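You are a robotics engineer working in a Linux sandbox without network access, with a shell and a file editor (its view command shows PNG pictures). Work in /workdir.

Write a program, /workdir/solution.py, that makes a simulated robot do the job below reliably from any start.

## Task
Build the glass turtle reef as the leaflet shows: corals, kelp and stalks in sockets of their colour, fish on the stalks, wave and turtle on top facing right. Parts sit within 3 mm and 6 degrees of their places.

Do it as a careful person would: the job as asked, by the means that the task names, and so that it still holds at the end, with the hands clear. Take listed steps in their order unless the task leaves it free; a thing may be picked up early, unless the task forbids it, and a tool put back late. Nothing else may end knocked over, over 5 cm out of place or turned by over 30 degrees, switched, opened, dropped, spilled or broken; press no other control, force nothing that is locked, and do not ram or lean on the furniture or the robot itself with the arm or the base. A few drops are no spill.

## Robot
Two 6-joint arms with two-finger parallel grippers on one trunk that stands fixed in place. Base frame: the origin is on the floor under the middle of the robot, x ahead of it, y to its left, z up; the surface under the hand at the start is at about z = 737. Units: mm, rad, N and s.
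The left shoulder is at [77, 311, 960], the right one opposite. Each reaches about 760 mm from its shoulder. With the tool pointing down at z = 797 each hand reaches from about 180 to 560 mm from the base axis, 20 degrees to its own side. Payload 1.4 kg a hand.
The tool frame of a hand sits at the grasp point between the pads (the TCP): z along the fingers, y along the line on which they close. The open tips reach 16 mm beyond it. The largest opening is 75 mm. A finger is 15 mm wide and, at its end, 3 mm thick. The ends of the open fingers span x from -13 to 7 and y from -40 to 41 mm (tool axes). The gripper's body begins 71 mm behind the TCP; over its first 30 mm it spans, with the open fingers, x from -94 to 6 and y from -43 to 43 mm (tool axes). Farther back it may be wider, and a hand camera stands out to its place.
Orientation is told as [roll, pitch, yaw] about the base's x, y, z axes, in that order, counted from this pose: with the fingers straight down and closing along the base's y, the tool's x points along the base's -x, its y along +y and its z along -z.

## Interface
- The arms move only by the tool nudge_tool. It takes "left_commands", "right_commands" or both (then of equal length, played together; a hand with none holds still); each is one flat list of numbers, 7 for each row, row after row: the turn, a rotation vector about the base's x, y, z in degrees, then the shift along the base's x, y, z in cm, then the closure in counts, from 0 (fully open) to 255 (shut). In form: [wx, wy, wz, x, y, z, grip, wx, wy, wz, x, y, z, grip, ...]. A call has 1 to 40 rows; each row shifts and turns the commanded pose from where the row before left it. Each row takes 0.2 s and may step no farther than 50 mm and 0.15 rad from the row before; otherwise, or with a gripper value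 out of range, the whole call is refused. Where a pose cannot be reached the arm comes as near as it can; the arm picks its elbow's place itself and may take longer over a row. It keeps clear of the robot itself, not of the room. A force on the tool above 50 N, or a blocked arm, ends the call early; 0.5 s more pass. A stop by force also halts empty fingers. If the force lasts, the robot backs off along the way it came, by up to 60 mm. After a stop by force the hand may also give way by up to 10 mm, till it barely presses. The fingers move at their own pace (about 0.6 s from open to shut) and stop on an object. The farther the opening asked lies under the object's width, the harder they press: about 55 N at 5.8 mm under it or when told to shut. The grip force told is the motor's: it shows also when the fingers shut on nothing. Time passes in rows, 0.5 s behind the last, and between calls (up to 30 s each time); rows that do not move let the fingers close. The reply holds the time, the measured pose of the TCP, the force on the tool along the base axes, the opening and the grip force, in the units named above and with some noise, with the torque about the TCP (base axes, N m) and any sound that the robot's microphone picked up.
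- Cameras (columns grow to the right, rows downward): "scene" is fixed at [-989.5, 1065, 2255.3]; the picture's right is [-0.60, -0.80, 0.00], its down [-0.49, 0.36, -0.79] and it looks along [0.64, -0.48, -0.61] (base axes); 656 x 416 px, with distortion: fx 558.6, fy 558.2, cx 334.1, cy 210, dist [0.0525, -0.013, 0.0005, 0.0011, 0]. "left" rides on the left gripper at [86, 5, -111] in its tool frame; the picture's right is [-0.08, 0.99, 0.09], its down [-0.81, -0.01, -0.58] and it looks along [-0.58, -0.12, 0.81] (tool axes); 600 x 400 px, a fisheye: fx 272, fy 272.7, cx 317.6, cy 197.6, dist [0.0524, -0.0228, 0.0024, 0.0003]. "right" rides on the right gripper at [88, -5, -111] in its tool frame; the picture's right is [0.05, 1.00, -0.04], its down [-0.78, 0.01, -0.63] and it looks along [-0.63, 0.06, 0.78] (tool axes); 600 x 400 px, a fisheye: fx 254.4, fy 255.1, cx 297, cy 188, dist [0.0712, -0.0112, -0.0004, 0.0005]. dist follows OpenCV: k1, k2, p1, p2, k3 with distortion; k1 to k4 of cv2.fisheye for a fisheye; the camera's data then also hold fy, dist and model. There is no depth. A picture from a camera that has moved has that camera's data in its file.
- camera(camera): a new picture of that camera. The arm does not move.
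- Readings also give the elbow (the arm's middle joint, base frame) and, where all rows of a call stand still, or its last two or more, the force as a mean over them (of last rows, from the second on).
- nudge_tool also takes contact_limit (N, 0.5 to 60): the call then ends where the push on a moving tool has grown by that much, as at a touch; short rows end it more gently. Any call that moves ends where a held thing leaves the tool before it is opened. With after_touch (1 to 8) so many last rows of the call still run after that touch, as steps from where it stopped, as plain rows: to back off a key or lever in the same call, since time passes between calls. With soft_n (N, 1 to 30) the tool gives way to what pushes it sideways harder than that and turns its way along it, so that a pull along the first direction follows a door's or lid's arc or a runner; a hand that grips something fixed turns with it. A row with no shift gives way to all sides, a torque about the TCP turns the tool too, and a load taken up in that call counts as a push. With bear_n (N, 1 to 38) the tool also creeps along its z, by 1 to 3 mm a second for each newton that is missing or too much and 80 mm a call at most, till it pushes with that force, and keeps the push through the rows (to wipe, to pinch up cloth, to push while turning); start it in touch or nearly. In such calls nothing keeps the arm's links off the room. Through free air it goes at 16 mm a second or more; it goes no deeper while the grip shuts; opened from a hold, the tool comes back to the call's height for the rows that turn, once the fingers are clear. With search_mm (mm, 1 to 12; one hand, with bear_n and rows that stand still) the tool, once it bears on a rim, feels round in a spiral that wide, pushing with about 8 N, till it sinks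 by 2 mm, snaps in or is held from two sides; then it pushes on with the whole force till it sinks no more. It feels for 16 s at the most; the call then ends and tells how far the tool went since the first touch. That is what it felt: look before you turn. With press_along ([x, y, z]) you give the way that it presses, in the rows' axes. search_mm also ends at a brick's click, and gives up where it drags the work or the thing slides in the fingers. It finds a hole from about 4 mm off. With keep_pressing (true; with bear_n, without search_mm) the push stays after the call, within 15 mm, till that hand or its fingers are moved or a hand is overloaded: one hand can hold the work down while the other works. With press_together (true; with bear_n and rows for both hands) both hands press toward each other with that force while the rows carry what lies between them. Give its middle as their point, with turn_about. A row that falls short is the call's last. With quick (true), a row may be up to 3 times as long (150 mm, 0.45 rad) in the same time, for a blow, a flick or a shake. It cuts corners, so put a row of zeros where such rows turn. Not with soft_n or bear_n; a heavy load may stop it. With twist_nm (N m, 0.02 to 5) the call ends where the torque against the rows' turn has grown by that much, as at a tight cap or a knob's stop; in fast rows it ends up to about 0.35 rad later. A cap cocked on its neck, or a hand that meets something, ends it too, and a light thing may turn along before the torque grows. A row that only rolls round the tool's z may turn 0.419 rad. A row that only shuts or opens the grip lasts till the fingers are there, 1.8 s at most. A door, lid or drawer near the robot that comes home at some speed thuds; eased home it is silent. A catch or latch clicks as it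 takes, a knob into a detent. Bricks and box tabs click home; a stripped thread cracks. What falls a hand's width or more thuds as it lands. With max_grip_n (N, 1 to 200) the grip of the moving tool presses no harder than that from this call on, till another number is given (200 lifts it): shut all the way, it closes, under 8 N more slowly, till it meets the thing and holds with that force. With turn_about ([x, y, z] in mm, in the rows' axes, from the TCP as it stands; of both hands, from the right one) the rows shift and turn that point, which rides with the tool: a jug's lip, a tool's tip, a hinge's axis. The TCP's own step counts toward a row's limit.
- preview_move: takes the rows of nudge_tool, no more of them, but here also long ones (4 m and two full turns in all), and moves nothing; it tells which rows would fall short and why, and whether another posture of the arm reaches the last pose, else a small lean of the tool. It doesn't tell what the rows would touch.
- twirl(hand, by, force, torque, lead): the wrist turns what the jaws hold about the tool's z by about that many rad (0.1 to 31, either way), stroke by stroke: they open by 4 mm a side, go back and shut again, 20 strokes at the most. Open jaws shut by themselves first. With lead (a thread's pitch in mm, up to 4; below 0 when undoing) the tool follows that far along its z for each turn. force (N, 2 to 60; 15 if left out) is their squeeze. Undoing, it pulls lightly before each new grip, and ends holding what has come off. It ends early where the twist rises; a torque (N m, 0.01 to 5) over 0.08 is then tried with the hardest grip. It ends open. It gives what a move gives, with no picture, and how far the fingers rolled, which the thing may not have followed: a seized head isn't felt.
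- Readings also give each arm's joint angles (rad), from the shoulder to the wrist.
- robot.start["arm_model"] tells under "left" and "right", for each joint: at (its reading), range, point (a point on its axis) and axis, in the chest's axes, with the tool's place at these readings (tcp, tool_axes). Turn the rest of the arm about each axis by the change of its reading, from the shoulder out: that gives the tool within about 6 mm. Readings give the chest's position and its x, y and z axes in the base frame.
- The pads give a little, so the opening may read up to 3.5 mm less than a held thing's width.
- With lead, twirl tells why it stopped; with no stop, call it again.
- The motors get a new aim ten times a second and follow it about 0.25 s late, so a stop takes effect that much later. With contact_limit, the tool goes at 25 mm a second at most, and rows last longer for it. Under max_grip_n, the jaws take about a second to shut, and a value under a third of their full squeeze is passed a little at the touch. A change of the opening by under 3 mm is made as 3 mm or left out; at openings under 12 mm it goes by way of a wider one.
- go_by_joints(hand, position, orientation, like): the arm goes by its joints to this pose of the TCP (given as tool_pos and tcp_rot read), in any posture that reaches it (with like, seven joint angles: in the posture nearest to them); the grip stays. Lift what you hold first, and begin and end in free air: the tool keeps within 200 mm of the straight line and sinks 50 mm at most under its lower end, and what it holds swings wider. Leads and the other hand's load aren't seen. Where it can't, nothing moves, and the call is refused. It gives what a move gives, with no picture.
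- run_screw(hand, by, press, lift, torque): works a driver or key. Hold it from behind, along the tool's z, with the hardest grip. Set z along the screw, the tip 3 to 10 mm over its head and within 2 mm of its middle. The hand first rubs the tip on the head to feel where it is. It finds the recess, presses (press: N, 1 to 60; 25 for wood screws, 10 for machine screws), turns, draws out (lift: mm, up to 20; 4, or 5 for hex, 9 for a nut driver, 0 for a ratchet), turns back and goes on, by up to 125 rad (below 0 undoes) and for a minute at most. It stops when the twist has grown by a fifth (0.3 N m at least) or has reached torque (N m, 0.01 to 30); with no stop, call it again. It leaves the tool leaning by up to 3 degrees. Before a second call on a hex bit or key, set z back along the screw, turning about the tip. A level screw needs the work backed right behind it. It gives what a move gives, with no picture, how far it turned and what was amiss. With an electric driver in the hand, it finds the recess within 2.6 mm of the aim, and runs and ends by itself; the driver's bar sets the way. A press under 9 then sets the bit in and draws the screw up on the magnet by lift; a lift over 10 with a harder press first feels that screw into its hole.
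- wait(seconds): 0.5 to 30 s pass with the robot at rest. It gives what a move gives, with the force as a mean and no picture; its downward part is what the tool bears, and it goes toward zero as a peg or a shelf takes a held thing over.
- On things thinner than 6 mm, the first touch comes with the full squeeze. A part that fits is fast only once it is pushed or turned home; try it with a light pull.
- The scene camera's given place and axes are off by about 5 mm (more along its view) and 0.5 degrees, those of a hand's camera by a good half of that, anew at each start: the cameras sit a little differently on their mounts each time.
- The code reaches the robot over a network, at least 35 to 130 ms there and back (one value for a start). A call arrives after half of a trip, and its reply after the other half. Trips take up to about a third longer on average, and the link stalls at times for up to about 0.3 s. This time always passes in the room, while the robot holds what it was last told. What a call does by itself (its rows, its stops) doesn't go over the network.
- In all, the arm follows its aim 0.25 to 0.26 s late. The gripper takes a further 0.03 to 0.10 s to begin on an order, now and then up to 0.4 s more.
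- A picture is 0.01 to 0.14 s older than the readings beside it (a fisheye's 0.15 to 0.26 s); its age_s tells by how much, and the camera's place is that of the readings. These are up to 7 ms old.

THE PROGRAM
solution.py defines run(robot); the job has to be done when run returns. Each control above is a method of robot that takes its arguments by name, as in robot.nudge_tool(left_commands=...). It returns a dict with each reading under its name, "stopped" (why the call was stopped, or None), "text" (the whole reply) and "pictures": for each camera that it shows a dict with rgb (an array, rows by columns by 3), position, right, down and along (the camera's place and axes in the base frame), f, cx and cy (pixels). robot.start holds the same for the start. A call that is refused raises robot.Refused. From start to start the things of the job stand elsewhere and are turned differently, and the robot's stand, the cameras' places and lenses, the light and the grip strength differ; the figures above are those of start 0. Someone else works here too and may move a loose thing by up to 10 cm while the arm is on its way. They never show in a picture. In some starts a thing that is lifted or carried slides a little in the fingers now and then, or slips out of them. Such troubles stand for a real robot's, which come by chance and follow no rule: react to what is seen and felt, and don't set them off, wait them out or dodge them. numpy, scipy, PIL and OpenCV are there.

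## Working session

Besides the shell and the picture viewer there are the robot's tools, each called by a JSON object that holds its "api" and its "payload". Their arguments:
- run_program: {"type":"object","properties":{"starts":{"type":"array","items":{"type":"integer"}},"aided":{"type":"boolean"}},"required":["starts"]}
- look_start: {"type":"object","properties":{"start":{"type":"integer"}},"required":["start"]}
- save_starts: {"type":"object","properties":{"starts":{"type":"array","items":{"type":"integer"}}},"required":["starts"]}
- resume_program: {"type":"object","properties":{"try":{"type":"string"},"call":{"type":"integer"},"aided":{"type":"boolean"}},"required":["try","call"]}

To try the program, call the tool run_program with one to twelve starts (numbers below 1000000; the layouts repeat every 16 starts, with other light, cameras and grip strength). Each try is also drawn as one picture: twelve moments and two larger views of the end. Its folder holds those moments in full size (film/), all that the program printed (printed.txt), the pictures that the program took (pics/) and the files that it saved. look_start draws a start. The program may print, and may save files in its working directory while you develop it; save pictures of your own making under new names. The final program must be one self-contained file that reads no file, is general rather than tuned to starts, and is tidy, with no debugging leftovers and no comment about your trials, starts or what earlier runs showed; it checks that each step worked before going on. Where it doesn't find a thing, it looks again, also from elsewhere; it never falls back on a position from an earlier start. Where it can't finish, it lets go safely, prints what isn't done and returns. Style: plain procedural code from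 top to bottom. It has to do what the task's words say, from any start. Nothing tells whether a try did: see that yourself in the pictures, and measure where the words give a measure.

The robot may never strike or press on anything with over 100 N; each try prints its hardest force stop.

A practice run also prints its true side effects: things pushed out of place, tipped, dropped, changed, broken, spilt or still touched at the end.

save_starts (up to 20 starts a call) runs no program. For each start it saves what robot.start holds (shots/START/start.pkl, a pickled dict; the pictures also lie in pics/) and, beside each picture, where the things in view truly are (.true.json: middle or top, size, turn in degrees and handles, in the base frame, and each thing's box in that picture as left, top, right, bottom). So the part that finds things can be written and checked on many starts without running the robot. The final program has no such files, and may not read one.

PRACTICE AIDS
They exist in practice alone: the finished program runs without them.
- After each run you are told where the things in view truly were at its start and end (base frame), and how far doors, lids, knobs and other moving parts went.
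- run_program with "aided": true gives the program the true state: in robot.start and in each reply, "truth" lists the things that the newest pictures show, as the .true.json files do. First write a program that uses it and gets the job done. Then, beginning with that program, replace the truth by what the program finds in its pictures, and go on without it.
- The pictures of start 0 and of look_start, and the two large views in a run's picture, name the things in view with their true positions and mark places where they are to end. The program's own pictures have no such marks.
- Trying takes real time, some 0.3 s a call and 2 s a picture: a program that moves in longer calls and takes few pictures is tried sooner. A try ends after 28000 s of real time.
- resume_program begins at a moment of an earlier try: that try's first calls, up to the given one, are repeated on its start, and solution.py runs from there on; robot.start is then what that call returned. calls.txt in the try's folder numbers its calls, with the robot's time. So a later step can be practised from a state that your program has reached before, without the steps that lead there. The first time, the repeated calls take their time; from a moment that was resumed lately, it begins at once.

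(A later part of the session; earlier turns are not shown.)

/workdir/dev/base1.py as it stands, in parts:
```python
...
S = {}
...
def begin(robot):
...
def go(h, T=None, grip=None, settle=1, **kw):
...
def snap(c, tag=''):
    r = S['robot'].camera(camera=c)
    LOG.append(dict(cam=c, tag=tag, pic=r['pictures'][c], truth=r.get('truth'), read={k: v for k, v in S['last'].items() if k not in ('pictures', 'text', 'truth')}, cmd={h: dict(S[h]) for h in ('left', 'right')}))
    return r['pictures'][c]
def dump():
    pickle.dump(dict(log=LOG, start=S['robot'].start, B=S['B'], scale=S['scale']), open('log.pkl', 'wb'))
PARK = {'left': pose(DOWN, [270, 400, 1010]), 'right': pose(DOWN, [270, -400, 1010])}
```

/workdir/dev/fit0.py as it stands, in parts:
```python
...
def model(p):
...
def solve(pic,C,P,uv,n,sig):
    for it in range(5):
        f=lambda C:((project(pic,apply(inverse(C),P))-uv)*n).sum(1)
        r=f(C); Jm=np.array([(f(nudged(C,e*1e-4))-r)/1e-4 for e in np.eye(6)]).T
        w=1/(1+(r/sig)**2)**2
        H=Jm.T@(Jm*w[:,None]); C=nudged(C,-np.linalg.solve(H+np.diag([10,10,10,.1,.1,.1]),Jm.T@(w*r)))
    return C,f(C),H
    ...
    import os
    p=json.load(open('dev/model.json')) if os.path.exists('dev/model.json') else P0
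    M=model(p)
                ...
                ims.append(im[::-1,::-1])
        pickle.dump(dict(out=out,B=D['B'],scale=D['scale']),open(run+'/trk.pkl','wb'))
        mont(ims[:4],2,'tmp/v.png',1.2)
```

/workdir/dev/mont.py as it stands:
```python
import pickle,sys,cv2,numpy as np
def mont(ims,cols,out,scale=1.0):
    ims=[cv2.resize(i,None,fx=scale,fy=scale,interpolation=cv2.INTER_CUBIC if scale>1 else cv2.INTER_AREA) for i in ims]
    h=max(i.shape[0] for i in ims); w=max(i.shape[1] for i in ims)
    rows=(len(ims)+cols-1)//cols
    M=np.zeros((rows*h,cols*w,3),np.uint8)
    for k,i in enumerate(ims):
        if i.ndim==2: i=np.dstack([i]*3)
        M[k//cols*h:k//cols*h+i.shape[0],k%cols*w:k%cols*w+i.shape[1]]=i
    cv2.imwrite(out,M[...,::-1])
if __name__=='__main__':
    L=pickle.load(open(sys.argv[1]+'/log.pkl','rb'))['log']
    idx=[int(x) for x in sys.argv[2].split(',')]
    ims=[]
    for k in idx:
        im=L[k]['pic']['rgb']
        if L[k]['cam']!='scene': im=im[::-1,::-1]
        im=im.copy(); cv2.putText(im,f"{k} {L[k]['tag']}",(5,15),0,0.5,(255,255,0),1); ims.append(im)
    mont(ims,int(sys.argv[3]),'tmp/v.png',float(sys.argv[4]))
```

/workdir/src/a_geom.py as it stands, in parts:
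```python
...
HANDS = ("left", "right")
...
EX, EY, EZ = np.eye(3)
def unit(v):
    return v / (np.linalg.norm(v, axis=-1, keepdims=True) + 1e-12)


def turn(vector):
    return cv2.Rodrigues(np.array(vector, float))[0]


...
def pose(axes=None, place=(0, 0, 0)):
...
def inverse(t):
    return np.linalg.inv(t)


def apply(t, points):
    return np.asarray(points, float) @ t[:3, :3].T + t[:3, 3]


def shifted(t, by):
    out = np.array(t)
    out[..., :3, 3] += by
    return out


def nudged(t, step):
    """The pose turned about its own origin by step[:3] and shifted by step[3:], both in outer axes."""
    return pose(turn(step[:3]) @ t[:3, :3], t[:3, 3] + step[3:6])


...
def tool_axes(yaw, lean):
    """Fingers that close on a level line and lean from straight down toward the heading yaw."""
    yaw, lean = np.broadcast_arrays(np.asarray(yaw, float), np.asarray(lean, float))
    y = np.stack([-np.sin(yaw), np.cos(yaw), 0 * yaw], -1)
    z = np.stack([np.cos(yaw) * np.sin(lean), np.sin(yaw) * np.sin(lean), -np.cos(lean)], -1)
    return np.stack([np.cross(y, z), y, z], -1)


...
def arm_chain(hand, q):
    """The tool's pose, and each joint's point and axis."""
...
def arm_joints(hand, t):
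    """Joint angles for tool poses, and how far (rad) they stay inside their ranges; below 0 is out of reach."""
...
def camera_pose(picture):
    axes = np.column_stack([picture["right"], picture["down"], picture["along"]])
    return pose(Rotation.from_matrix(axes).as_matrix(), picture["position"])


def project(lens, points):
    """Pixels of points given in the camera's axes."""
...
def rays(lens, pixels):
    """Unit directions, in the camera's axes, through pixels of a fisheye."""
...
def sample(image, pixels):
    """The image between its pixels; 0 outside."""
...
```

```bash
cd /workdir; cat >> dev/kinfit.py <<'EOF'
        pickle.dump(dict(v=v,Mt=Mt,B=D['B'],scale=D['scale']),open(run+f'/cal_{h}.pkl','wb'))
EOF
python3 dev/kinfit.py runs/006_start1 runs/006_start7 runs/006_start10 >/dev/null
cat > dev/cal1.py <<'EOF'
def torques(h,q):
    T,P,A=arm_chain(h,q)
    ms=[(1,(P[1]+P[2])/2,1.4),(2,(P[2]+P[3])/2,1.0),(3,(P[3]+P[4])/2,.45),(4,P[4]+T[:3,2]*30,.4),(5,apply(T,[-40,0,-85]),.7)]
    return np.array([sum(m*np.cross(c-P[j],-EZ)@A[j] for k,c,m in ms if k>=j)*9.81e-3 for j in range(6)])
CAL={h:pickle.load(open(f'/workdir/runs/006_start1/cal_{h}.pkl','rb')) for h in HANDS}
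def true_tool(h,T):
    c=CAL[h]; v=c['v']; q=arm_joints(h,T)[0]; tau=torques(h,q)
    A,P,_=arm_chain(h,q+np.radians(v[:6]+v[6:12]*tau+v[12:18]*np.tanh(tau/.03)))
    A[:3,3]+=v[36]*unit(P[2]-P[1])+v[37]*unit(P[3]-P[2])+v[38]*unit(P[4]-P[3])+v[39]*(A[:3,3]-c['B'][:3,3])
    return inverse(c['B'])@nudged(c['B'],v[30:36])@inverse(c['B'])@A
def mount(h): return nudged(CAL[h]['Mt'],CAL[h]['v'][24:30])
def true_cam(h,pic): return true_tool(h,camera_pose(pic)@inverse(CAL[h]['Mt']))@mount(h)
def motor(h,T):
    X=CAL[h]['B']@T
    for k in range(4): X=X@inverse(true_tool(h,X))@T
    return X
def tri(obs):
    A=np.zeros((3,3));b=np.zeros(3)
    for pic,C,uv in obs:
        d=C[:3,:3]@rays(pic,uv); M=np.eye(3)-np.outer(d,d); A+=M; b+=M@C[:3,3]
    return np.linalg.solve(A,b)
EOF
cat > dev/t1.py <<'EOF'
import sys; sys.path[:0]=['src','dev']
from fit0 import *
exec(open('dev/cal1.py').read())
L=pickle.load(open('runs/005_start1/log.pkl','rb'))['log']
def o(k,x,y): 
    l=L[k]; return l['pic'],true_cam(l['cam'],l['pic']),[599-(x%900)/1.5,399-(y%600)/1.5]
print(tri([o(4,729,1069),o(5,1499,1128),o(14,763,238)]))
print(tri([o(4,485,1153),o(19,596,828),o(17,1495,228)]))
print(tri([o(4,393,933),o(2,413,478),o(5,1150,950)]))
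print('corners',tri([o(2,342,392),o(3,1102,396),o(5,1115,886)]),tri([o(2,735,337),o(3,1555,348),o(4,693,844),o(5,1513,853)]),tri([o(4,832,1078),o(5,1650,1140),o(14,826,284),o(7,706,297)]),tri([o(14,478,265),o(7,239,282),o(13,1361,1422)]))
EOF
python3 dev/t1.py
```

```text
[ 190.78 -160.55   33.04]
[238.27  30.72  18.92]
[325.84  63.98 181.56]
corners [376.06 113.15 253.55] [ 288.01 -296.75  252.66] [ 139.78 -254.9     0.69] [230.47 146.84  -6.04]
```

```bash
cd /workdir; cat >> dev/cal1.py <<'EOF'
def look_pose(h,target,az,el,dist,off=0.3,side=0.,roll=0.):
    """camera sees target along heading az, depression el; target lies off rad under the picture's middle"""
    d=np.array([np.cos(az)*np.cos(el),np.sin(az)*np.cos(el),-np.sin(el)])
    R=turn(d*roll)@tool_axes(az+side,np.pi/2-el-0.66+off)
    return pose(R,np.array(target)-dist*d-R@mount(h)[:3,3])
BODY=np.array([[0,y,16] for y in(-42,42)]+[[x,y,-70] for x in(-94,6) for y in(-75,75)]+[[86+x,y,-108+z] for x in(-22,22) for y in(-18,18) for z in(-22,22)]+[[-44+x,y,-240] for x in(-40,40) for y in (-40,40)],float)
EOF
cat src/a_geom.py dev/base1.py dev/cal1.py > solution.py; cat >> solution.py <<'EOF'
def run(robot):
    begin(robot)
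    rng = np.random.default_rng(1)
    for h in HANDS: go(h, PARK[h])
    def to(h,T,**k): return go(h,motor(h,T),settle=3,**k)
    h='right'
    n=unit(np.array([-.84,.185,.51]))
    for tgt,dist,off in (([186,-160,33],220,.5),([186,-160,33],150,.4),([186,-150,36],152,.35),([186,-170,30],150,.42),([235,30,35],220,.4),([235,30,35],155,.3),([235,30,35],220,.3)):
        if to(h,look_pose(h,tgt,-.217,.6,dist,off)): snap(h,'leaf')
    go(h,PARK[h]); h='left'
    for tgt,dist,off in (([285,75,110],220,.3),([285,75,110],155,.35),([280,65,105],155,.4),([262,-25,110],155,.35),([262,-25,110],240,.35)):
        if to(h,look_pose(h,tgt,-.217,.55,dist,off)): snap(h,'leaf')
    go(h,PARK[h])
    for h in HANDS:
        W=np.array([-185,35,20.]); cand=[]
        for k in range(6000):
            az,el,dist=rng.uniform(-np.pi,np.pi),rng.uniform(.3,1.57),rng.uniform(110,170)
            T=look_pose(h,W,az,el,dist,rng.uniform(0,.45),rng.uniform(-.4,.4),rng.uniform(-1.5,1.5))
            P=apply(T,BODY)
            if P[:,2].min()>70 and apply(S['B'],P)[:,0].min()>150 and arm_joints(h,S['B']@T)[1]>.1: cand.append((unit(W-(T@mount(h))[:3,3]),dist,T))
        cand.sort(key=lambda c:c[1]); sel=[]
        for c in cand:
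            if all(c[0]@s[0]<np.cos(.55) for s in sel): sel.append(c)
        sel.sort(key=lambda c:np.arctan2(c[0][1],c[0][0]))
        print(h,len(cand),len(sel))
        for c in sel:
            to(h,shifted(c[2],[20,0,50]))
            if to(h,c[2]): snap(h,'wave')
            to(h,shifted(c[2],[20,0,50]))
        go(h,PARK[h])
    G=np.array([-60,60,110.])
    for h,o,s in(('left','right',1),('right','left',-1)):
        G[1]=90*s-49
        to(h,pose(tool_axes(0,0),G))
        to(o,look_pose(o,G+[10,0,60],1.3*s,.15,190,.3))
        for yaw,g in ((-.27,0),(-.27,255),(-1.84,255),(-1.84,0),(-1.05,0),(1.3,0),(1.3,187),(.5,187)):
            if to(h,pose(tool_axes(yaw*s,0),G),grip=g): snap(o,'grip'); snap(h,'own')
        to(h,pose(tool_axes(-.27*s,0),G),grip=255)
        to(o,look_pose(o,G+[10,0,100],1.3*s,.15,300,.3)); snap(o,'far');snap(h,'own')
        to(h,pose(tool_axes(1.3*s,0),G),grip=0); snap(o,'far');snap(h,'own')
        go(o,PARK[o]); go(h,PARK[h])
    snap('scene')
    for z in (780,830,880,930):
        for x in (240,220,200,180,160,140):
            d=np.array([x,150,z])-S['left']['T'][:3,3]
            print(x,z,robot.preview_move(left_commands=[0,0,0,0,d[1]/10,d[2]/10,0, 0,0,0,d[0]/10,0,0,0])['text'])
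    dump()
EOF
```

```text
(no output)
```

{"api": "run_program", "payload": {"starts": [1], "aided": true}}

```text
start 1: the program ran to its end; ended at 126 s after 113 calls; force stops 0; side effects: none; picture: runs/007_start1/film.png
truly, at the start (base frame, mm): brain coral middle [506.0, -209.0, 781.0], turned 161.0 degrees; anemone middle [501.0, 212.0, 783.0], turned 122.0 degrees; tube sponge middle [505.0, -112.0, 785.0], turned -31.0 degrees; fish stalk middle [444.0, -231.0, 788.0], turned 149.0 degrees; staghorn coral middle [437.0, 210.0, 786.0], turned -123.0 degrees; kelp frond middle [371.0, 308.0, 796.0], turned 36.0 degrees; tube sponge middle [372.0, 259.0, 785.0], turned 69.0 degrees; fish stalk middle [438.0, -87.0, 788.0], turned 49.0 degrees; staghorn coral middle [500.0, 309.0, 786.0], turned -28.0 degrees; kelp frond middle [372.0, 210.0, 796.0], turned 154.0 degrees; tube sponge middle [441.0, -162.0, 785.0], turned 26.0 degrees; fish stalk middle [376.0, -113.0, 791.0], turned 30.0 degrees; staghorn coral middle [436.0, 309.0, 786.0], turned 160.0 degrees; anemone middle [436.0, 260.0, 783.0], turned 40.0 degrees; brain coral middle [377.0, -211.0, 781.0], turned 28.0 degrees; little fish middle [302.0, 295.0, 778.0], turned -89.0 degrees
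truly, at the end (base frame, mm): brain coral middle [506.0, -209.0, 781.0], turned 161.0 degrees; anemone middle [501.0, 212.0, 783.0], turned 122.0 degrees; tube sponge middle [505.0, -112.0, 785.0], turned -31.0 degrees; fish stalk middle [444.0, -231.0, 788.0], turned 149.0 degrees; staghorn coral middle [437.0, 210.0, 786.0], turned -123.0 degrees; kelp frond middle [371.0, 308.0, 796.0], turned 36.0 degrees; tube sponge middle [372.0, 259.0, 785.0], turned 69.0 degrees; fish stalk middle [438.0, -87.0, 788.0], turned 49.0 degrees; staghorn coral middle [500.0, 309.0, 786.0], turned -28.0 degrees; kelp frond middle [372.0, 210.0, 796.0], turned 154.0 degrees; tube sponge middle [441.0, -162.0, 785.0], turned 26.0 degrees; fish stalk middle [376.0, -113.0, 791.0], turned 30.0 degrees; staghorn coral middle [436.0, 309.0, 786.0], turned 160.0 degrees; anemone middle [436.0, 260.0, 783.0], turned 40.0 degrees; brain coral middle [377.0, -211.0, 781.0], turned 28.0 degrees; little fish middle [302.0, 295.0, 778.0], turned -89.0 degrees
err [  0.06   0.05  -0.05 -16.24  11.29  -2.97] None [0.469, 0.473, 0.0, 1.705, 1.068, 1.614, 1.778]
go left [380.  93. 867.] err [ -0.11   0.03   0.14  27.16 -18.45   2.83] None [0.44, 0.674, 0.0, 1.382, 1.089, 1.468, 1.133]
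go left [378.  93. 869.] err [-0.06  0.02  0.06 11.15 -8.9   0.75] None [0.522, 0.71, 0.0, 1.309, 1.141, 1.525, 0.363]
go right [383. -94. 868.] err [-0.08 -0.   -1.38 -0.73 -0.78  2.79] None [0.548, 0.714, 0.0, 1.302, 1.182, 1.539, 0.031]
go right [383. -94. 868.] err [-0.08 -0.   -1.38 -0.33 -1.28  2.69] None [0.548, 0.716, 0.0, 1.302, 1.182, 1.539, 0.026]
go right [383. -95. 869.] err [-0.03  0.   -0.59  0.07  0.01  0.81] None [0.548, 0.716, 0.0, 1.302, 1.182, 1.539, 0.026]
go right [378. -93. 868.] err [ -0.05   0.07   0.15 -23.05 -17.63  -0.21] None [0.445, 0.501, 0.0, 1.656, 1.129, 1.574, 1.538]
go right [378. -93. 868.] err [ -0.06   0.04   0.06 -16.05 -11.53  -3.11] None [0.456, 0.499, 0.0, 1.669, 1.094, 1.578, 1.637]
go right [379. -95. 870.] err [ 0.11  0.05 -0.15 24.17 18.97  2.9 ] None [0.426, 0.714, 0.0, 1.319, 1.152, 1.415, 1.009]
go right [381. -96. 870.] err [ 6.000e-02  1.000e-02 -6.000e-02  1.477e+01  1.074e+01 -2.300e-01] None [0.506, 0.75, 0.0, 1.243, 1.178, 1.478, 0.23]
240 780 every row is in reach
220 780 every row is in reach
200 780 every row is in reach
180 780 every row is in reach
160 780 left hand would fall short: row 2 (row 2: the arm would meet the robot's body; short by 14.0 mm and 0.0 rad; no clear posture reaches the last pose from here)
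140 780 left hand would fall short: row 2 (row 2: the arm would meet the robot's body; short by 32.0 mm and 0.0 rad; no clear posture reaches the last pose from here)
240 830 every row is in reach
220 830 every row is in reach
200 830 every row is in reach
180 830 every row is in reach
160 830 left hand would fall short: row 2 (row 2: the arm would meet the robot's body; short by 12.0 mm and 0.0 rad; no clear posture reaches the last pose from here)
140 830 left hand would fall short: row 2 (row 2: the arm would meet the robot's body; short by 32.0 mm and 0.0 rad; no clear posture reaches the last pose from here)
240 880 every row is in reach
220 880 every row is in reach
200 880 every row is in reach
180 880 every row is in reach
160 880 every row is in reach
140 880 every row is in reach
240 930 every row is in reach
220 930 every row is in reach
200 930 every row is in reach
180 930 every row is in reach
160 930 every row is in reach
140 930 every row is in reach
```

```bash
cd /workdir; head -8 runs/007_start1/printed.txt; python3 - <<'EOF'
import pickle,itertools
L=pickle.load(open('runs/007_start1/log.pkl','rb'))['log']
print(' '.join(f"{k}:{l['cam'][0]}{l['tag']}" for k,l in enumerate(L)))
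EOF
cat > dev/t1.py <<'EOF'
import sys; sys.path[:0]=['src','dev']
from fit0 import *
exec(open('dev/cal1.py').read())
L=pickle.load(open('runs/007_start1/log.pkl','rb'))['log']
A=np.array([376.06,113.15,253.55]);Bc=np.array([288.01,-296.75,252.66]);Cc=np.array([139.78,-254.9,0.69]);Dd=np.array([230.47,146.84,-6.04])
u=unit(Bc-A+Cc-Dd); v=unit(Cc-Bc+Dd-A); v=unit(v-u*(u@v)); n=np.cross(u,v); O=(A+Bc+Cc+Dd)/4
ims=[]
for k,c in ((1,[186,-160,33]),(5,[240,30,35]),(8,[285,75,110]),(10,[262,-25,110])):
    c=np.array(c)-n*((c-O)@n); g=np.arange(-65,65,.19); X,Y=np.meshgrid(g,g); l=L[k]
    ims.append(sample(l['pic']['rgb'],project(l['pic'],apply(inverse(true_cam(l['cam'],l['pic'])),c+X[...,None]*u+Y[...,None]*v))))
mont(ims,2,'tmp/v.png')
EOF
python3 dev/t1.py
```

```text
unreachable [907.37364712 327.03635494 964.84865412]
unreachable [1092.60087325  386.53802709  905.92967205]
unreachable [940.88652321 352.82352865 958.33499886]
unreachable [773.31684305 106.35442388 989.19126315]
unreachable [950.20088506  64.03668879 989.61251701]
unreachable [901.07126129  61.68796395 976.9785251 ]
unreachable [ 964.68967776  -91.88041906 1005.49805238]
unreachable [ 7.14266211e+02 -8.24380632e-01  1.00334461e+03]
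0:rleaf 1:rleaf 2:rleaf 3:rleaf 4:rwave 5:rgrip 6:lown 7:rgrip 8:lown 9:rgrip 10:lown 11:rgrip 12:lown 13:rgrip 14:lown 15:rgrip 16:lown 17:rgrip 18:lown 19:rgrip 20:lown 21:rfar 22:lown 23:rfar 24:lown 25:lgrip 26:rown 27:lgrip 28:rown 29:lgrip 30:rown 31:lgrip 32:rown 33:lgrip 34:rown 35:lgrip 36:rown 37:lgrip 38:rown 39:lgrip 40:rown 41:lfar 42:rown 43:lfar 44:rown 45:s
```

View /workdir/tmp/v.png

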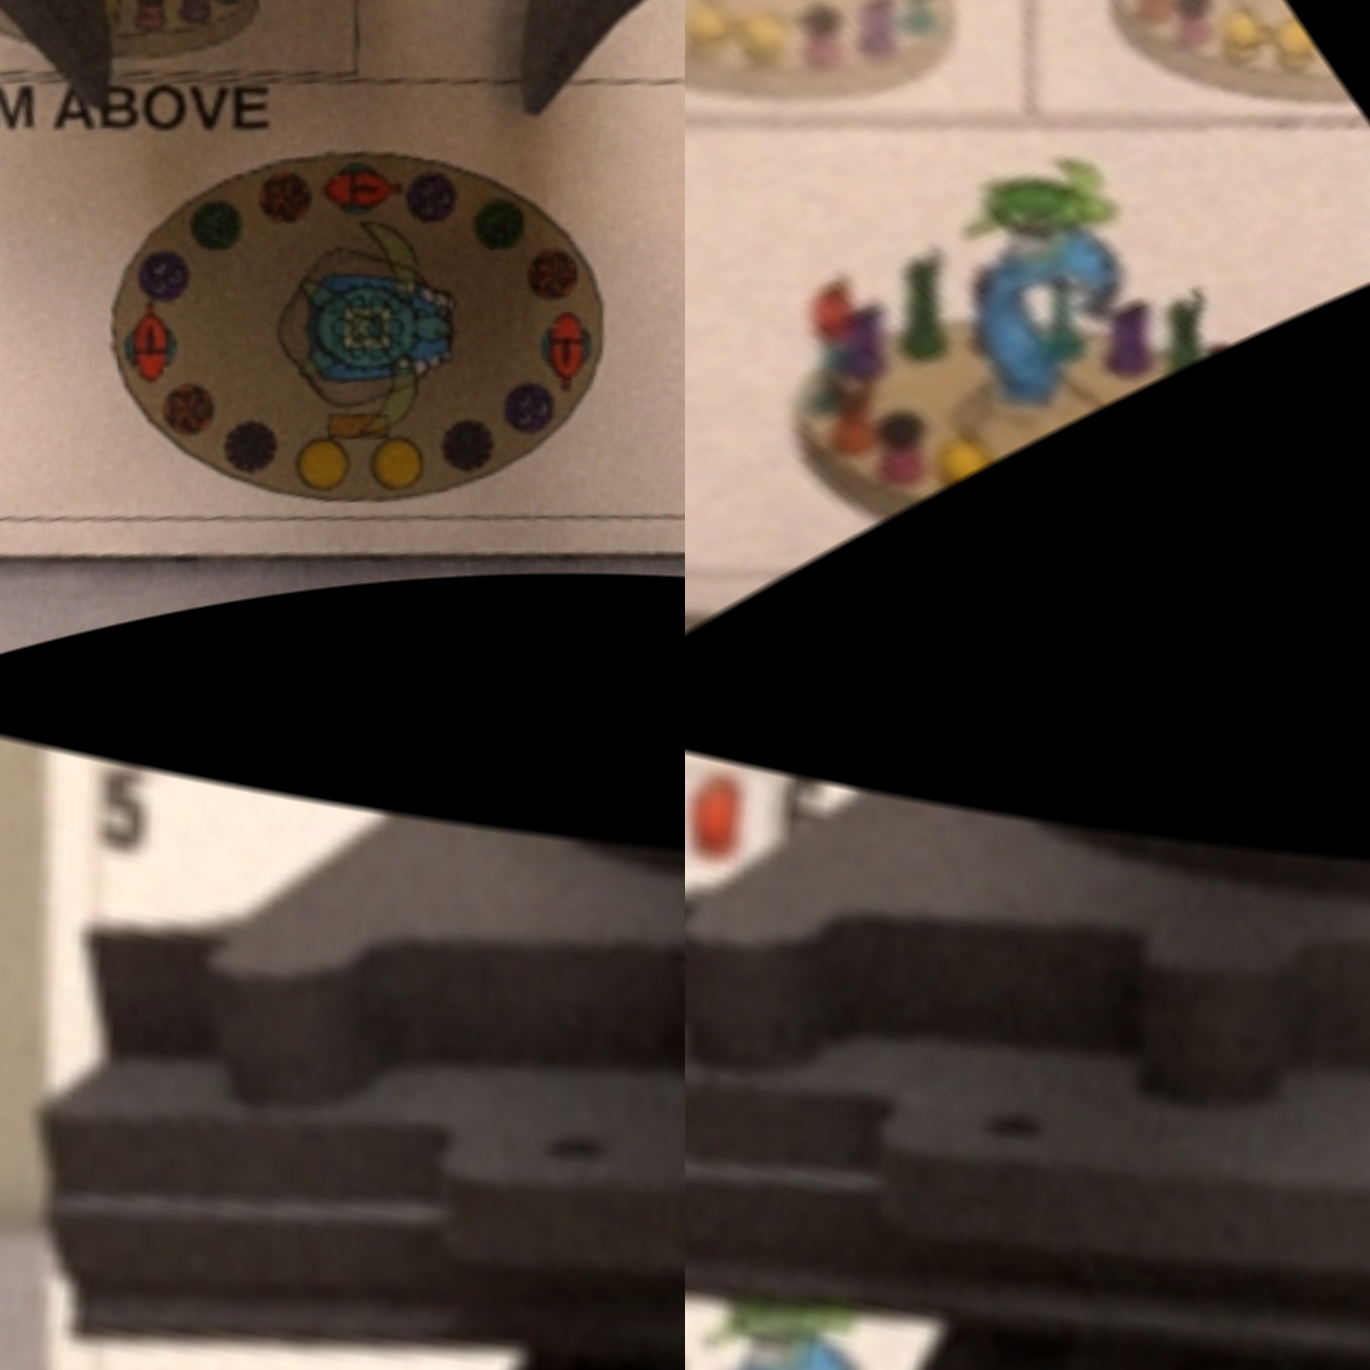

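```bash
cd /workdir; grep "^go" runs/007_start1/printed.txt | head -5; cat > dev/t1.py <<'EOF'
import sys; sys.path[:0]=['src','dev']
from fit0 import *
exec(open('dev/cal1.py').read())
L=pickle.load(open('runs/007_start1/log.pkl','rb'))['log']
ims=[]
def view(k,ax,c0,r0,r1,z0,z1,px,step):
    l=L[k]; o=L[k+1]; C=true_cam(l['cam'],l['pic']); T=true_cam(o['cam'],o['pic'])@inverse(mount(o['cam']))
    print(k,(inverse(T)@C)[:3,3],o['read'][o['cam']+'_opening'])
    U,Z=np.meshgrid(np.arange(r0,r1,px),np.arange(z0,z1,px))
    P=np.stack([U,0*U+c0,Z],-1) if ax=='x' else np.stack([0*U+c0,U,Z],-1)
    im=sample(l['pic']['rgb'],project(l['pic'],apply(inverse(C)@T,P))); im=(255*(im/255.)**.6).astype(np.uint8)
    for u in range(int(np.ceil(r0/step))*step,r1,step): c=int((u-r0)/px); im[::5,c]=(0,255,255); cv2.putText(im,str(u),(c,10),0,.4,(255,255,0))
    for u in range(int(np.ceil(z0/step))*step,z1,step): c=int((u-z0)/px); im[c,::5]=(0,255,255); cv2.putText(im,str(u),(0,c),0,.4,(255,255,0))
    ims.append(im)
view(7,'x',0,-110,30,-110,30,.25,20)
view(21,'x',0,-180,140,-290,30,.571,50)
view(15,'y',0,-80,80,-130,30,.286,20)
view(27,'x',0,-35,15,-25,25,.09,5)
view(9,'y',0,-70,70,-110,30,.25,20)
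view(23,'y',-40,-160,160,-290,30,.571,50)
mont(ims,3,'tmp/v.png')
EOF
python3 dev/t1.py
```

```text
go left [378.  96. 869.] err [ 0.03 -0.04  1.4   0.62 -2.57  0.57] None [0.56, 0.675, 0.0, 1.367, 1.133, 1.585, 0.175]
go left [378.  96. 869.] err [ 0.03 -0.04  1.39  0.62 -1.77  0.37] None [0.56, 0.675, 0.0, 1.368, 1.131, 1.583, 0.166]
go left [378.  94. 869.] err [ 0.01 -0.02  0.6   0.72  0.22  0.02] None [0.56, 0.675, 0.0, 1.368, 1.131, 1.583, 0.166]
go left [380.  94. 866.] err [  0.05   0.07  -0.14 -21.34  15.19  -2.07] None [0.463, 0.476, 0.0, 1.702, 1.084, 1.607, 1.677]
go left [380.  94. 866.] err [  0.06   0.05  -0.05 -16.24  11.29  -2.97] None [0.469, 0.473, 0.0, 1.705, 1.068, 1.614, 1.778]
7 [  -8.46 -187.6   -90.54] 0.0
21 [  18.85 -296.32 -125.52] 0.0
15 [ 191.33  -67.23 -105.63] 74.5
27 [ -5.32 188.21 -88.79] 0.0
9 [ -41.05 -183.53  -90.06] 0.0
23 [ 294.42  -13.32 -142.72] 75.0
```

View /workdir/tmp/v.png

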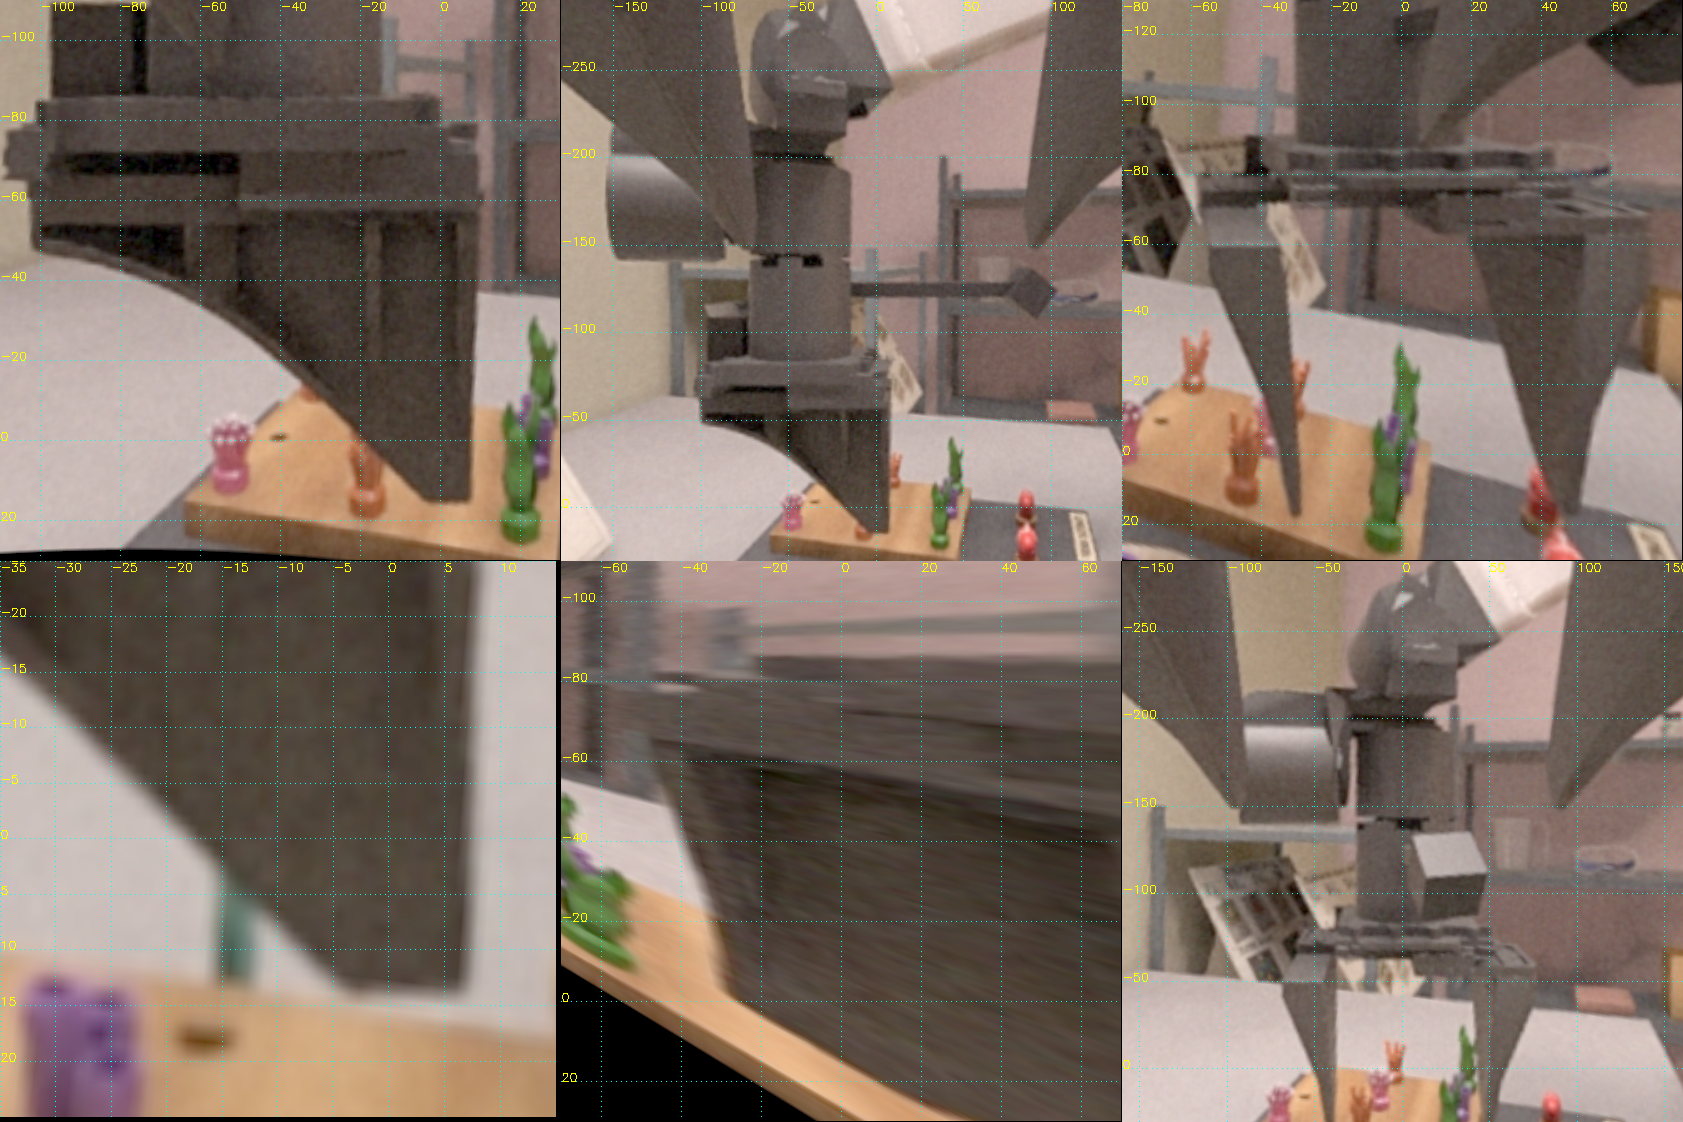

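{"api": "save_starts", "payload": {"starts": [16,17,18,27,37,43,1001,5001]}}

```text
shots/16: start.pkl, pics/000_scene.true.json, pics/000_right.true.json, pics/000_left.true.json
shots/17: start.pkl, pics/000_scene.true.json, pics/000_right.true.json, pics/000_left.true.json
shots/18: start.pkl, pics/000_scene.true.json, pics/000_right.true.json, pics/000_left.true.json
shots/27: start.pkl, pics/000_scene.true.json, pics/000_right.true.json, pics/000_left.true.json
shots/37: start.pkl, pics/000_scene.true.json, pics/000_right.true.json, pics/000_left.true.json
shots/43: start.pkl, pics/000_scene.true.json, pics/000_right.true.json, pics/000_left.true.json
shots/1001: start.pkl, pics/000_scene.true.json, pics/000_right.true.json, pics/000_left.true.json
shots/5001: start.pkl, pics/000_scene.true.json, pics/000_right.true.json, pics/000_left.true.json
```

```bash
cd /workdir; cat > dev/t1.py <<'EOF'
import sys,os; sys.path[:0]=['src','dev']
from fit0 import *
ims=[]
for s in (0,16,1,17,2,18,11,27,43,21,37,9,1001,5001):
    if not os.path.exists(f'shots/{s}'): continue
    T=json.load(open(f'shots/{s}/pics/000_scene.true.json'))['things']; st=pickle.load(open(f'shots/{s}/start.pkl','rb'))
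    print(s,[t['centre'] for t in T[:4]],T[7]['centre'],T[5]['size'],st['left_tool_pos'],st['pictures']['scene']['position'], st['pictures']['left']['rgb'].shape)
    if s in (17,18,27,43): ims.append(st['pictures']['left']['rgb'][:230,:400][::-1,::-1])
for s in (0,2,14,10):
    pic=pickle.load(open(f'shots/{s}/start.pkl','rb'))['pictures']['scene']; im=pic['rgb'].copy()
    for z in (860,820):
        P=np.array([[160,400,z],[160,-400,z],[-80,-400,z],[-80,400,z]])
        cv2.polylines(im,[project(pic,apply(inverse(camera_pose(pic)),P)).round().astype(np.int32)],True,(0,255,0))
    ims.append(cv2.resize(im,(400,254),interpolation=cv2.INTER_AREA))
mont(ims,4,'tmp/v.png')
EOF
python3 dev/t1.py
```

```text
0 [[543.0, 255.0, 775.0], [455.0, 339.0, 777.0], [618.0, -72.0, 779.0], [575.0, -186.0, 785.0]] [536.0, -64.0, 782.0] [17.0, 17.0, 70.0] [259.0, 467.1, 971.3] [-989.5 1065.  2255.3] (400, 600, 3)
16 [[543.0, 255.0, 775.0], [455.0, 339.0, 777.0], [618.0, -72.0, 779.0], [575.0, -186.0, 785.0]] [536.0, -64.0, 782.0] [17.0, 17.0, 70.0] [313.8, 112.7, 995.4] [ 239.4 -797.4 1928.5] (400, 600, 3)
1 [[506.0, -209.0, 781.0], [501.0, 212.0, 783.0], [505.0, -112.0, 785.0], [444.0, -231.0, 788.0]] [438.0, -87.0, 788.0] [17.0, 17.0, 67.0] [299.0, 259.1, 979.2] [ 196.6  -72.9 1734.7] (400, 600, 3)
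17 [[506.0, -209.0, 781.0], [501.0, 212.0, 783.0], [505.0, -112.0, 785.0], [444.0, -231.0, 788.0]] [438.0, -87.0, 788.0] [17.0, 17.0, 67.0] [300.7, 309.0, 1026.7] [-483.4 -644.9 2031.3] (400, 600, 3)
2 [[428.0, 260.0, 772.0], [366.0, 207.0, 775.0], [518.0, -162.0, 776.0], [458.0, -265.0, 783.0]] [453.0, -166.0, 783.0] [17.0, 17.0, 68.0] [359.5, 250.1, 970.2] [-497.  -609.  2054.6] (400, 600, 3)
18 [[429.0, 260.0, 772.0], [366.0, 207.0, 775.0], [518.0, -163.0, 776.0], [458.0, -265.0, 783.0]] [452.0, -166.0, 783.0] [17.0, 17.0, 68.0] [335.8, 286.5, 970.2] [ 220.7  -28.  1737.8] (400, 600, 3)
11 [[355.0, 212.0, 787.0], [488.0, 166.0, 789.0], [419.0, 263.0, 791.0], [435.0, -265.0, 797.0]] [446.0, -143.0, 794.0] [17.0, 17.0, 69.0] [287.3, 272.6, 984.2] [ 190.9  -88.  1731.5] (400, 600, 3)
27 [[354.0, 212.0, 787.0], [488.0, 166.0, 789.0], [419.0, 264.0, 791.0], [435.0, -264.0, 797.0]] [446.0, -142.0, 794.0] [17.0, 17.0, 69.0] [246.0, 311.5, 875.9] [ 236.8   31.9 1755. ] (400, 600, 3)
43 [[355.0, 212.0, 787.0], [488.0, 166.0, 789.0], [419.0, 263.0, 791.0], [435.0, -265.0, 797.0]] [446.0, -143.0, 794.0] [17.0, 17.0, 69.0] [275.5, 190.2, 1032.8] [-478.7 -849.6 1935.2] (400, 600, 3)
21 [[509.0, 112.0, 776.0], [550.0, 1.0, 778.0], [423.0, 30.0, 780.0], [391.0, -401.0, 786.0]] [413.0, -304.0, 786.0] [17.0, 17.0, 68.0] [316.3, 106.4, 974.2] [ 279.6 -185.6 1726.5] (400, 600, 3)
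37 [[509.0, 112.0, 776.0], [550.0, 1.0, 778.0], [423.0, 30.0, 780.0], [391.0, -401.0, 786.0]] [413.0, -304.0, 786.0] [17.0, 17.0, 68.0] [313.2, 115.2, 974.1] [ 277.6 -139.2 1728.4] (400, 600, 3)
9 [[484.0, -139.0, 785.0], [347.0, 333.0, 787.0], [346.0, 382.0, 789.0], [418.0, -140.0, 795.0]] [417.0, -41.0, 795.0] [17.0, 17.0, 68.0] [269.1, 288.4, 1023.5] [-260.7 -780.3 2055.2] (400, 600, 3)
1001 [[484.0, -139.0, 785.0], [347.0, 333.0, 787.0], [346.0, 382.0, 789.0], [418.0, -140.0, 795.0]] [417.0, -41.0, 795.0] [17.0, 17.0, 68.0] [318.6, 281.9, 1030.3] [ 227.8 -652.4 1116. ] (400, 600, 3)
5001 [[484.0, -139.0, 785.0], [347.0, 333.0, 787.0], [346.0, 382.0, 789.0], [418.0, -140.0, 795.0]] [417.0, -41.0, 795.0] [17.0, 17.0, 68.0] [326.2, 282.6, 983.2] [ 206.3 -127.7 1700. ] (400, 600, 3)
```

View /workdir/tmp/v.png

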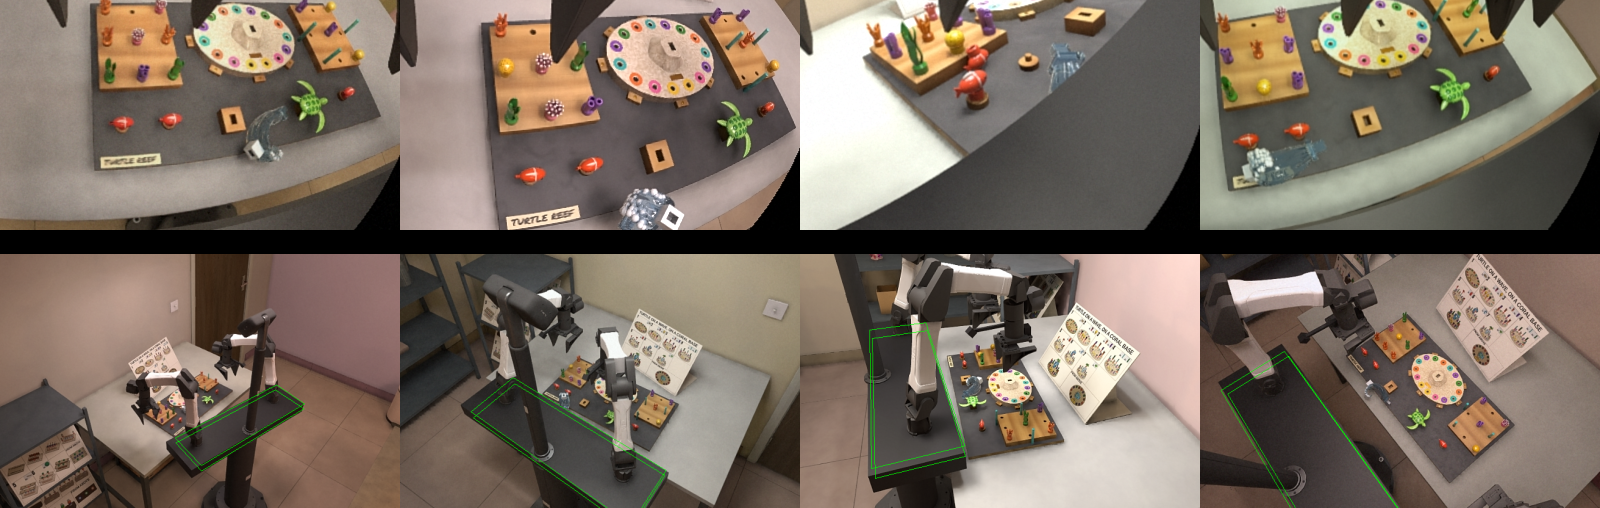

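```bash
cd /workdir; cat > dev/fing.py <<'EOF'
import sys,os; sys.path[:0]=['src','dev']
from fit0 import *
F=[]
for run in ('runs/006_start1','runs/006_start7','runs/006_start10'):
    L=pickle.load(open(run+'/log.pkl','rb'))['log']
    for h in HANDS:
        c=pickle.load(open(run+f'/cal_{h}.pkl','rb'))
        for g in (0,120,255):
            ls=[l for l in L if l['cam']==h and l['cmd'][h]['grip']==g and l['tag']=='cal']
            op=np.array([l['read'][h+'_opening'] for l in ls]); ls=[l for l,o in zip(ls,op) if abs(o-np.median(op))<.4]
            F.append(dict(run=run,h=h,g=g,op=np.median(op),im=np.mean([l['pic']['rgb'] for l in ls],0).astype(np.float32),lens={a:b for a,b in ls[0]['pic'].items() if a!='rgb'},M=nudged(c['Mt'],c['v'][24:30]),M0=c['Mt']))
            if run.endswith('t1'): print(h,g,op)
pickle.dump(F,open('tmp/fing.pkl','wb'))
ims=[]
for f in (F[0],F[10]):
    s=4; u=project(f['lens'],apply(inverse(f['M']),[0,0,-10])).round().astype(int)-[150,70]
    im=cv2.resize((255*(f['im'][u[1]:u[1]+150,u[0]:u[0]+300]/200)**.7).clip(0,255).astype(np.uint8),None,fx=s,fy=s,interpolation=cv2.INTER_CUBIC)
    for sg in(-1,1):
        for pl in ([(7,0,-58),(7,0,15.5),(-4,0,15.5),(-18,0,0),(-38,0,-20)],[(7,0,15.5),(7,2.5,15.5),(7,6,0),(7,11,-20),(7,22,-58)]):
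            P=(np.array(pl)+[0,f['op']/2,0])*[1,sg,1]; q=((project(f['lens'],apply(inverse(f['M']),P))-u+.5)*s-.5).round().astype(np.int32)
            cv2.polylines(im,[q],False,(0,255,0)); [cv2.circle(im,tuple(a),2,(255,0,0)) for a in q]
    ims.append(im)
mont(ims,1,'tmp/v.png',.8)
EOF
python3 dev/fing.py
```

```text
left 0 [75.  75.  75.  75.  74.9 75.  75.  74.8 75.  75.  75. ]
left 120 [40.  40.  40.  40.  39.9 40.  40. ]
left 255 [0. 0. 0. 0. 0. 0. 0. 0. 0. 0. 0. 0. 0. 0. 0. 0. 0. 0.]
right 0 [75.  74.8 75.  75.  75.  75.  75.  75.  75.  75.  75.  74.5]
right 120 [40. 40. 40. 40. 40. 40. 40. 40. 40.]
right 255 [0. 0. 0. 0. 0. 0. 0. 0. 0. 0. 0. 0. 0. 0. 0.]
```

View /workdir/tmp/v.png

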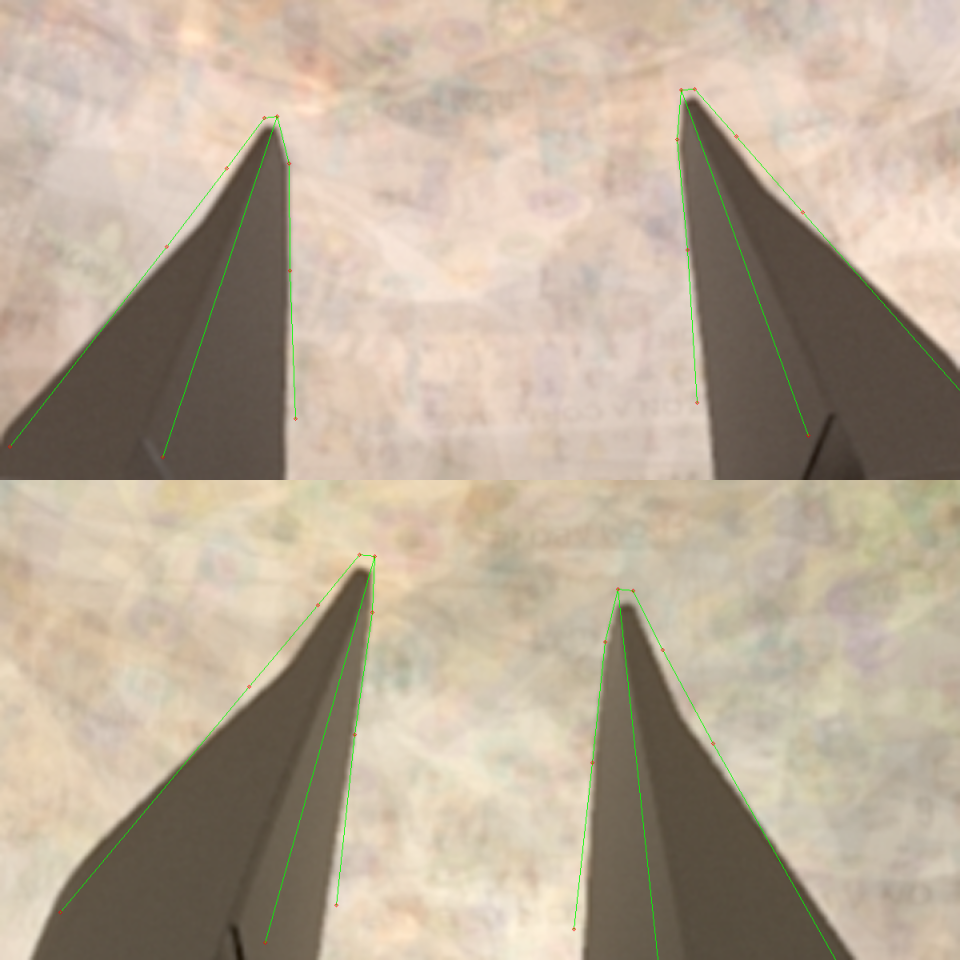

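```bash
cd /workdir; cat > dev/fing2.py <<'EOF'
import sys,os; sys.path[:0]=['src','dev']
from fit0 import *
F=pickle.load(open('tmp/fing.pkl','rb'))
def outline(v,op):
    x0,zt,t0,t1,zk,t2,xa,xb,yb,xc,yc,y0=v
    pl=np.array([(x0,t2,-45),(x0,t1,zk),(x0,t0,zt),(x0,y0,zt),(xa,y0,zt),(xb,yb,0),(xc,yc,-20)])
    P=[];T=[]
    for sg in(-1,1):
        Q=(pl+[0,op/2,0])*[1,sg,1]
        for a,b,n in zip(Q,Q[1:],(10,8,1,3,8,8)):
            t=(np.arange(n)+1)/(n+1)
            if n==1: t=np.array([.4,.5,.6])
            P.append(a+t[:,None]*(b-a)); T.append(np.tile(unit(b-a)*sg,(len(t),1)))
    return np.vstack(P),np.vstack(T)
v0=np.array([6.7,14,2,7,-13,19,-4,-18,0,-38,1,0.]); v=np.r_[v0,np.zeros(18)]
for it in range(4):
    obs=[]
    for k,f in enumerate(F):
        W=inverse(shifted(f['M'],v[12+k//3*3:15+k//3*3])); P,T=outline(v[:12],f['op'])
        uv=project(f['lens'],apply(W,P)); t=unit(project(f['lens'],apply(W,P+T*.1))-uv); n=np.c_[-t[:,1],t[:,0]]
        s=np.arange(-4,4.01,.25); pr=sample(f['im'].mean(2),uv[:,None]+n[:,None]*s[:,None]); g=pr[:,8:]-pr[:,:-8]
        w=np.maximum(g-.6*g.max(1,keepdims=True),0); off=(w*s[4:-4]).sum(1)/(w.sum(1)+1e-9); ok=g.max(1)>15
        obs.append((ok,uv+n*off[:,None],n))
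    def res(v):
        r=[]
        for k,(f,(ok,uv,n)) in enumerate(zip(F,obs)):
            W=inverse(shifted(f['M'],v[12+k//3*3:15+k//3*3])); P,T=outline(v[:12],f['op'])
            r.append(((project(f['lens'],apply(W,P))-uv)*n).sum(1)[ok]/.3)
        return np.concatenate(r+[(v[:12]-v0)/[.3,5,5,5,5,5,1,.5,2,1,2,1],v[12:]/np.tile([.6,.6,1.5],6)])
    s=least_squares(res,v,loss='soft_l1'); v=s.x
print(v[:12],np.median(abs(s.fun))*.3,len(s.fun)); print(v[12:].reshape(6,3).ravel()); print(np.array([F[3*k]['M'][:3,3]-F[3*k]['M0'][:3,3]+v[12+3*k:15+3*k] for k in range(6)]).ravel())
# colours
M=model(json.load(open('dev/model.json')))
for run in ('runs/006_start1','runs/006_start7','runs/006_start10'):
    O=pickle.load(open(run+'/trk.pkl','rb'))['out']
    for h in HANDS:
        out={}
        for c in ('sand','mat','table','wood','teal','orange','green','purple','pink','yellow','gold','label'):
            out[c]=np.median(np.vstack([t['ci'][(M[2][t['idx']]==c)&(abs(t['r'])<.5)] if c not in('sand','table') else t['co'][(M[3][t['idx']]==c)&(abs(t['r'])<.5)] for t in O if t['h']==h]),0).astype(int).tolist()
        print(str(out).replace(' ','').replace("'",''))
EOF
python3 dev/fing2.py
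```

```text
[  8.15   9.5    1.67   6.3  -16.7   18.19  -2.05 -18.72   0.4  -32.6    0.74  -1.01] 0.27141597264409695 1316
[-0.21 -0.17 -0.9  -0.35 -0.21 -0.81 -0.66 -0.32 -1.52  0.14  0.02 -0.41 -0.24 -0.06 -1.26 -0.25  0.04 -1.26]
[-1.64  1.2  -1.6  -0.37 -1.87 -3.09  0.48 -0.9  -5.21  0.78  1.03  0.4  -0.87  1.66 -0.08 -2.98  1.89  0.77]
{sand:[226,200,171],mat:[90,80,78],table:[169,155,149],wood:[202,147,97],teal:[73,163,153],orange:[224,119,65],green:[77,133,60],purple:[142,82,158],pink:[227,113,150],yellow:[233,194,78],gold:[146,94,37],label:[222,195,162]}
{sand:[243,210,180],mat:[100,85,82],table:[192,170,165],wood:[222,150,98],teal:[74,178,161],orange:[243,127,73],green:[84,147,59],purple:[155,83,174],pink:[243,110,161],yellow:[250,199,62],gold:[170,101,35],label:[235,216,183]}
{sand:[243,240,208],mat:[98,92,84],table:[179,173,163],wood:[201,148,92],teal:[87,207,192],orange:[238,156,95],green:[96,172,77],purple:[169,103,196],pink:[241,145,181],yellow:[245,236,113],gold:[171,117,38],label:[242,229,187]}
{sand:[220,213,177],mat:[90,82,73],table:[180,171,155],wood:[188,138,81],teal:[78,179,163],orange:[214,140,80],green:[83,152,66],purple:[152,91,161],pink:[218,128,149],yellow:[221,206,85],gold:[174,123,41],label:[204,195,158]}
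{sand:[238,206,159],mat:[85,71,61],table:[168,146,124],wood:[187,127,76],teal:[72,171,139],orange:[230,120,58],green:[77,140,45],purple:[155,78,148],pink:[230,107,138],yellow:[238,197,69],gold:[142,77,19],label:[225,190,144]}
{sand:[237,224,187],mat:[92,82,76],table:[178,164,148],wood:[199,148,96],teal:[91,187,171],orange:[230,144,83],green:[95,156,72],purple:[164,95,171],pink:[230,127,158],yellow:[237,212,84],gold:[154,98,34],label:[215,201,168]}
```

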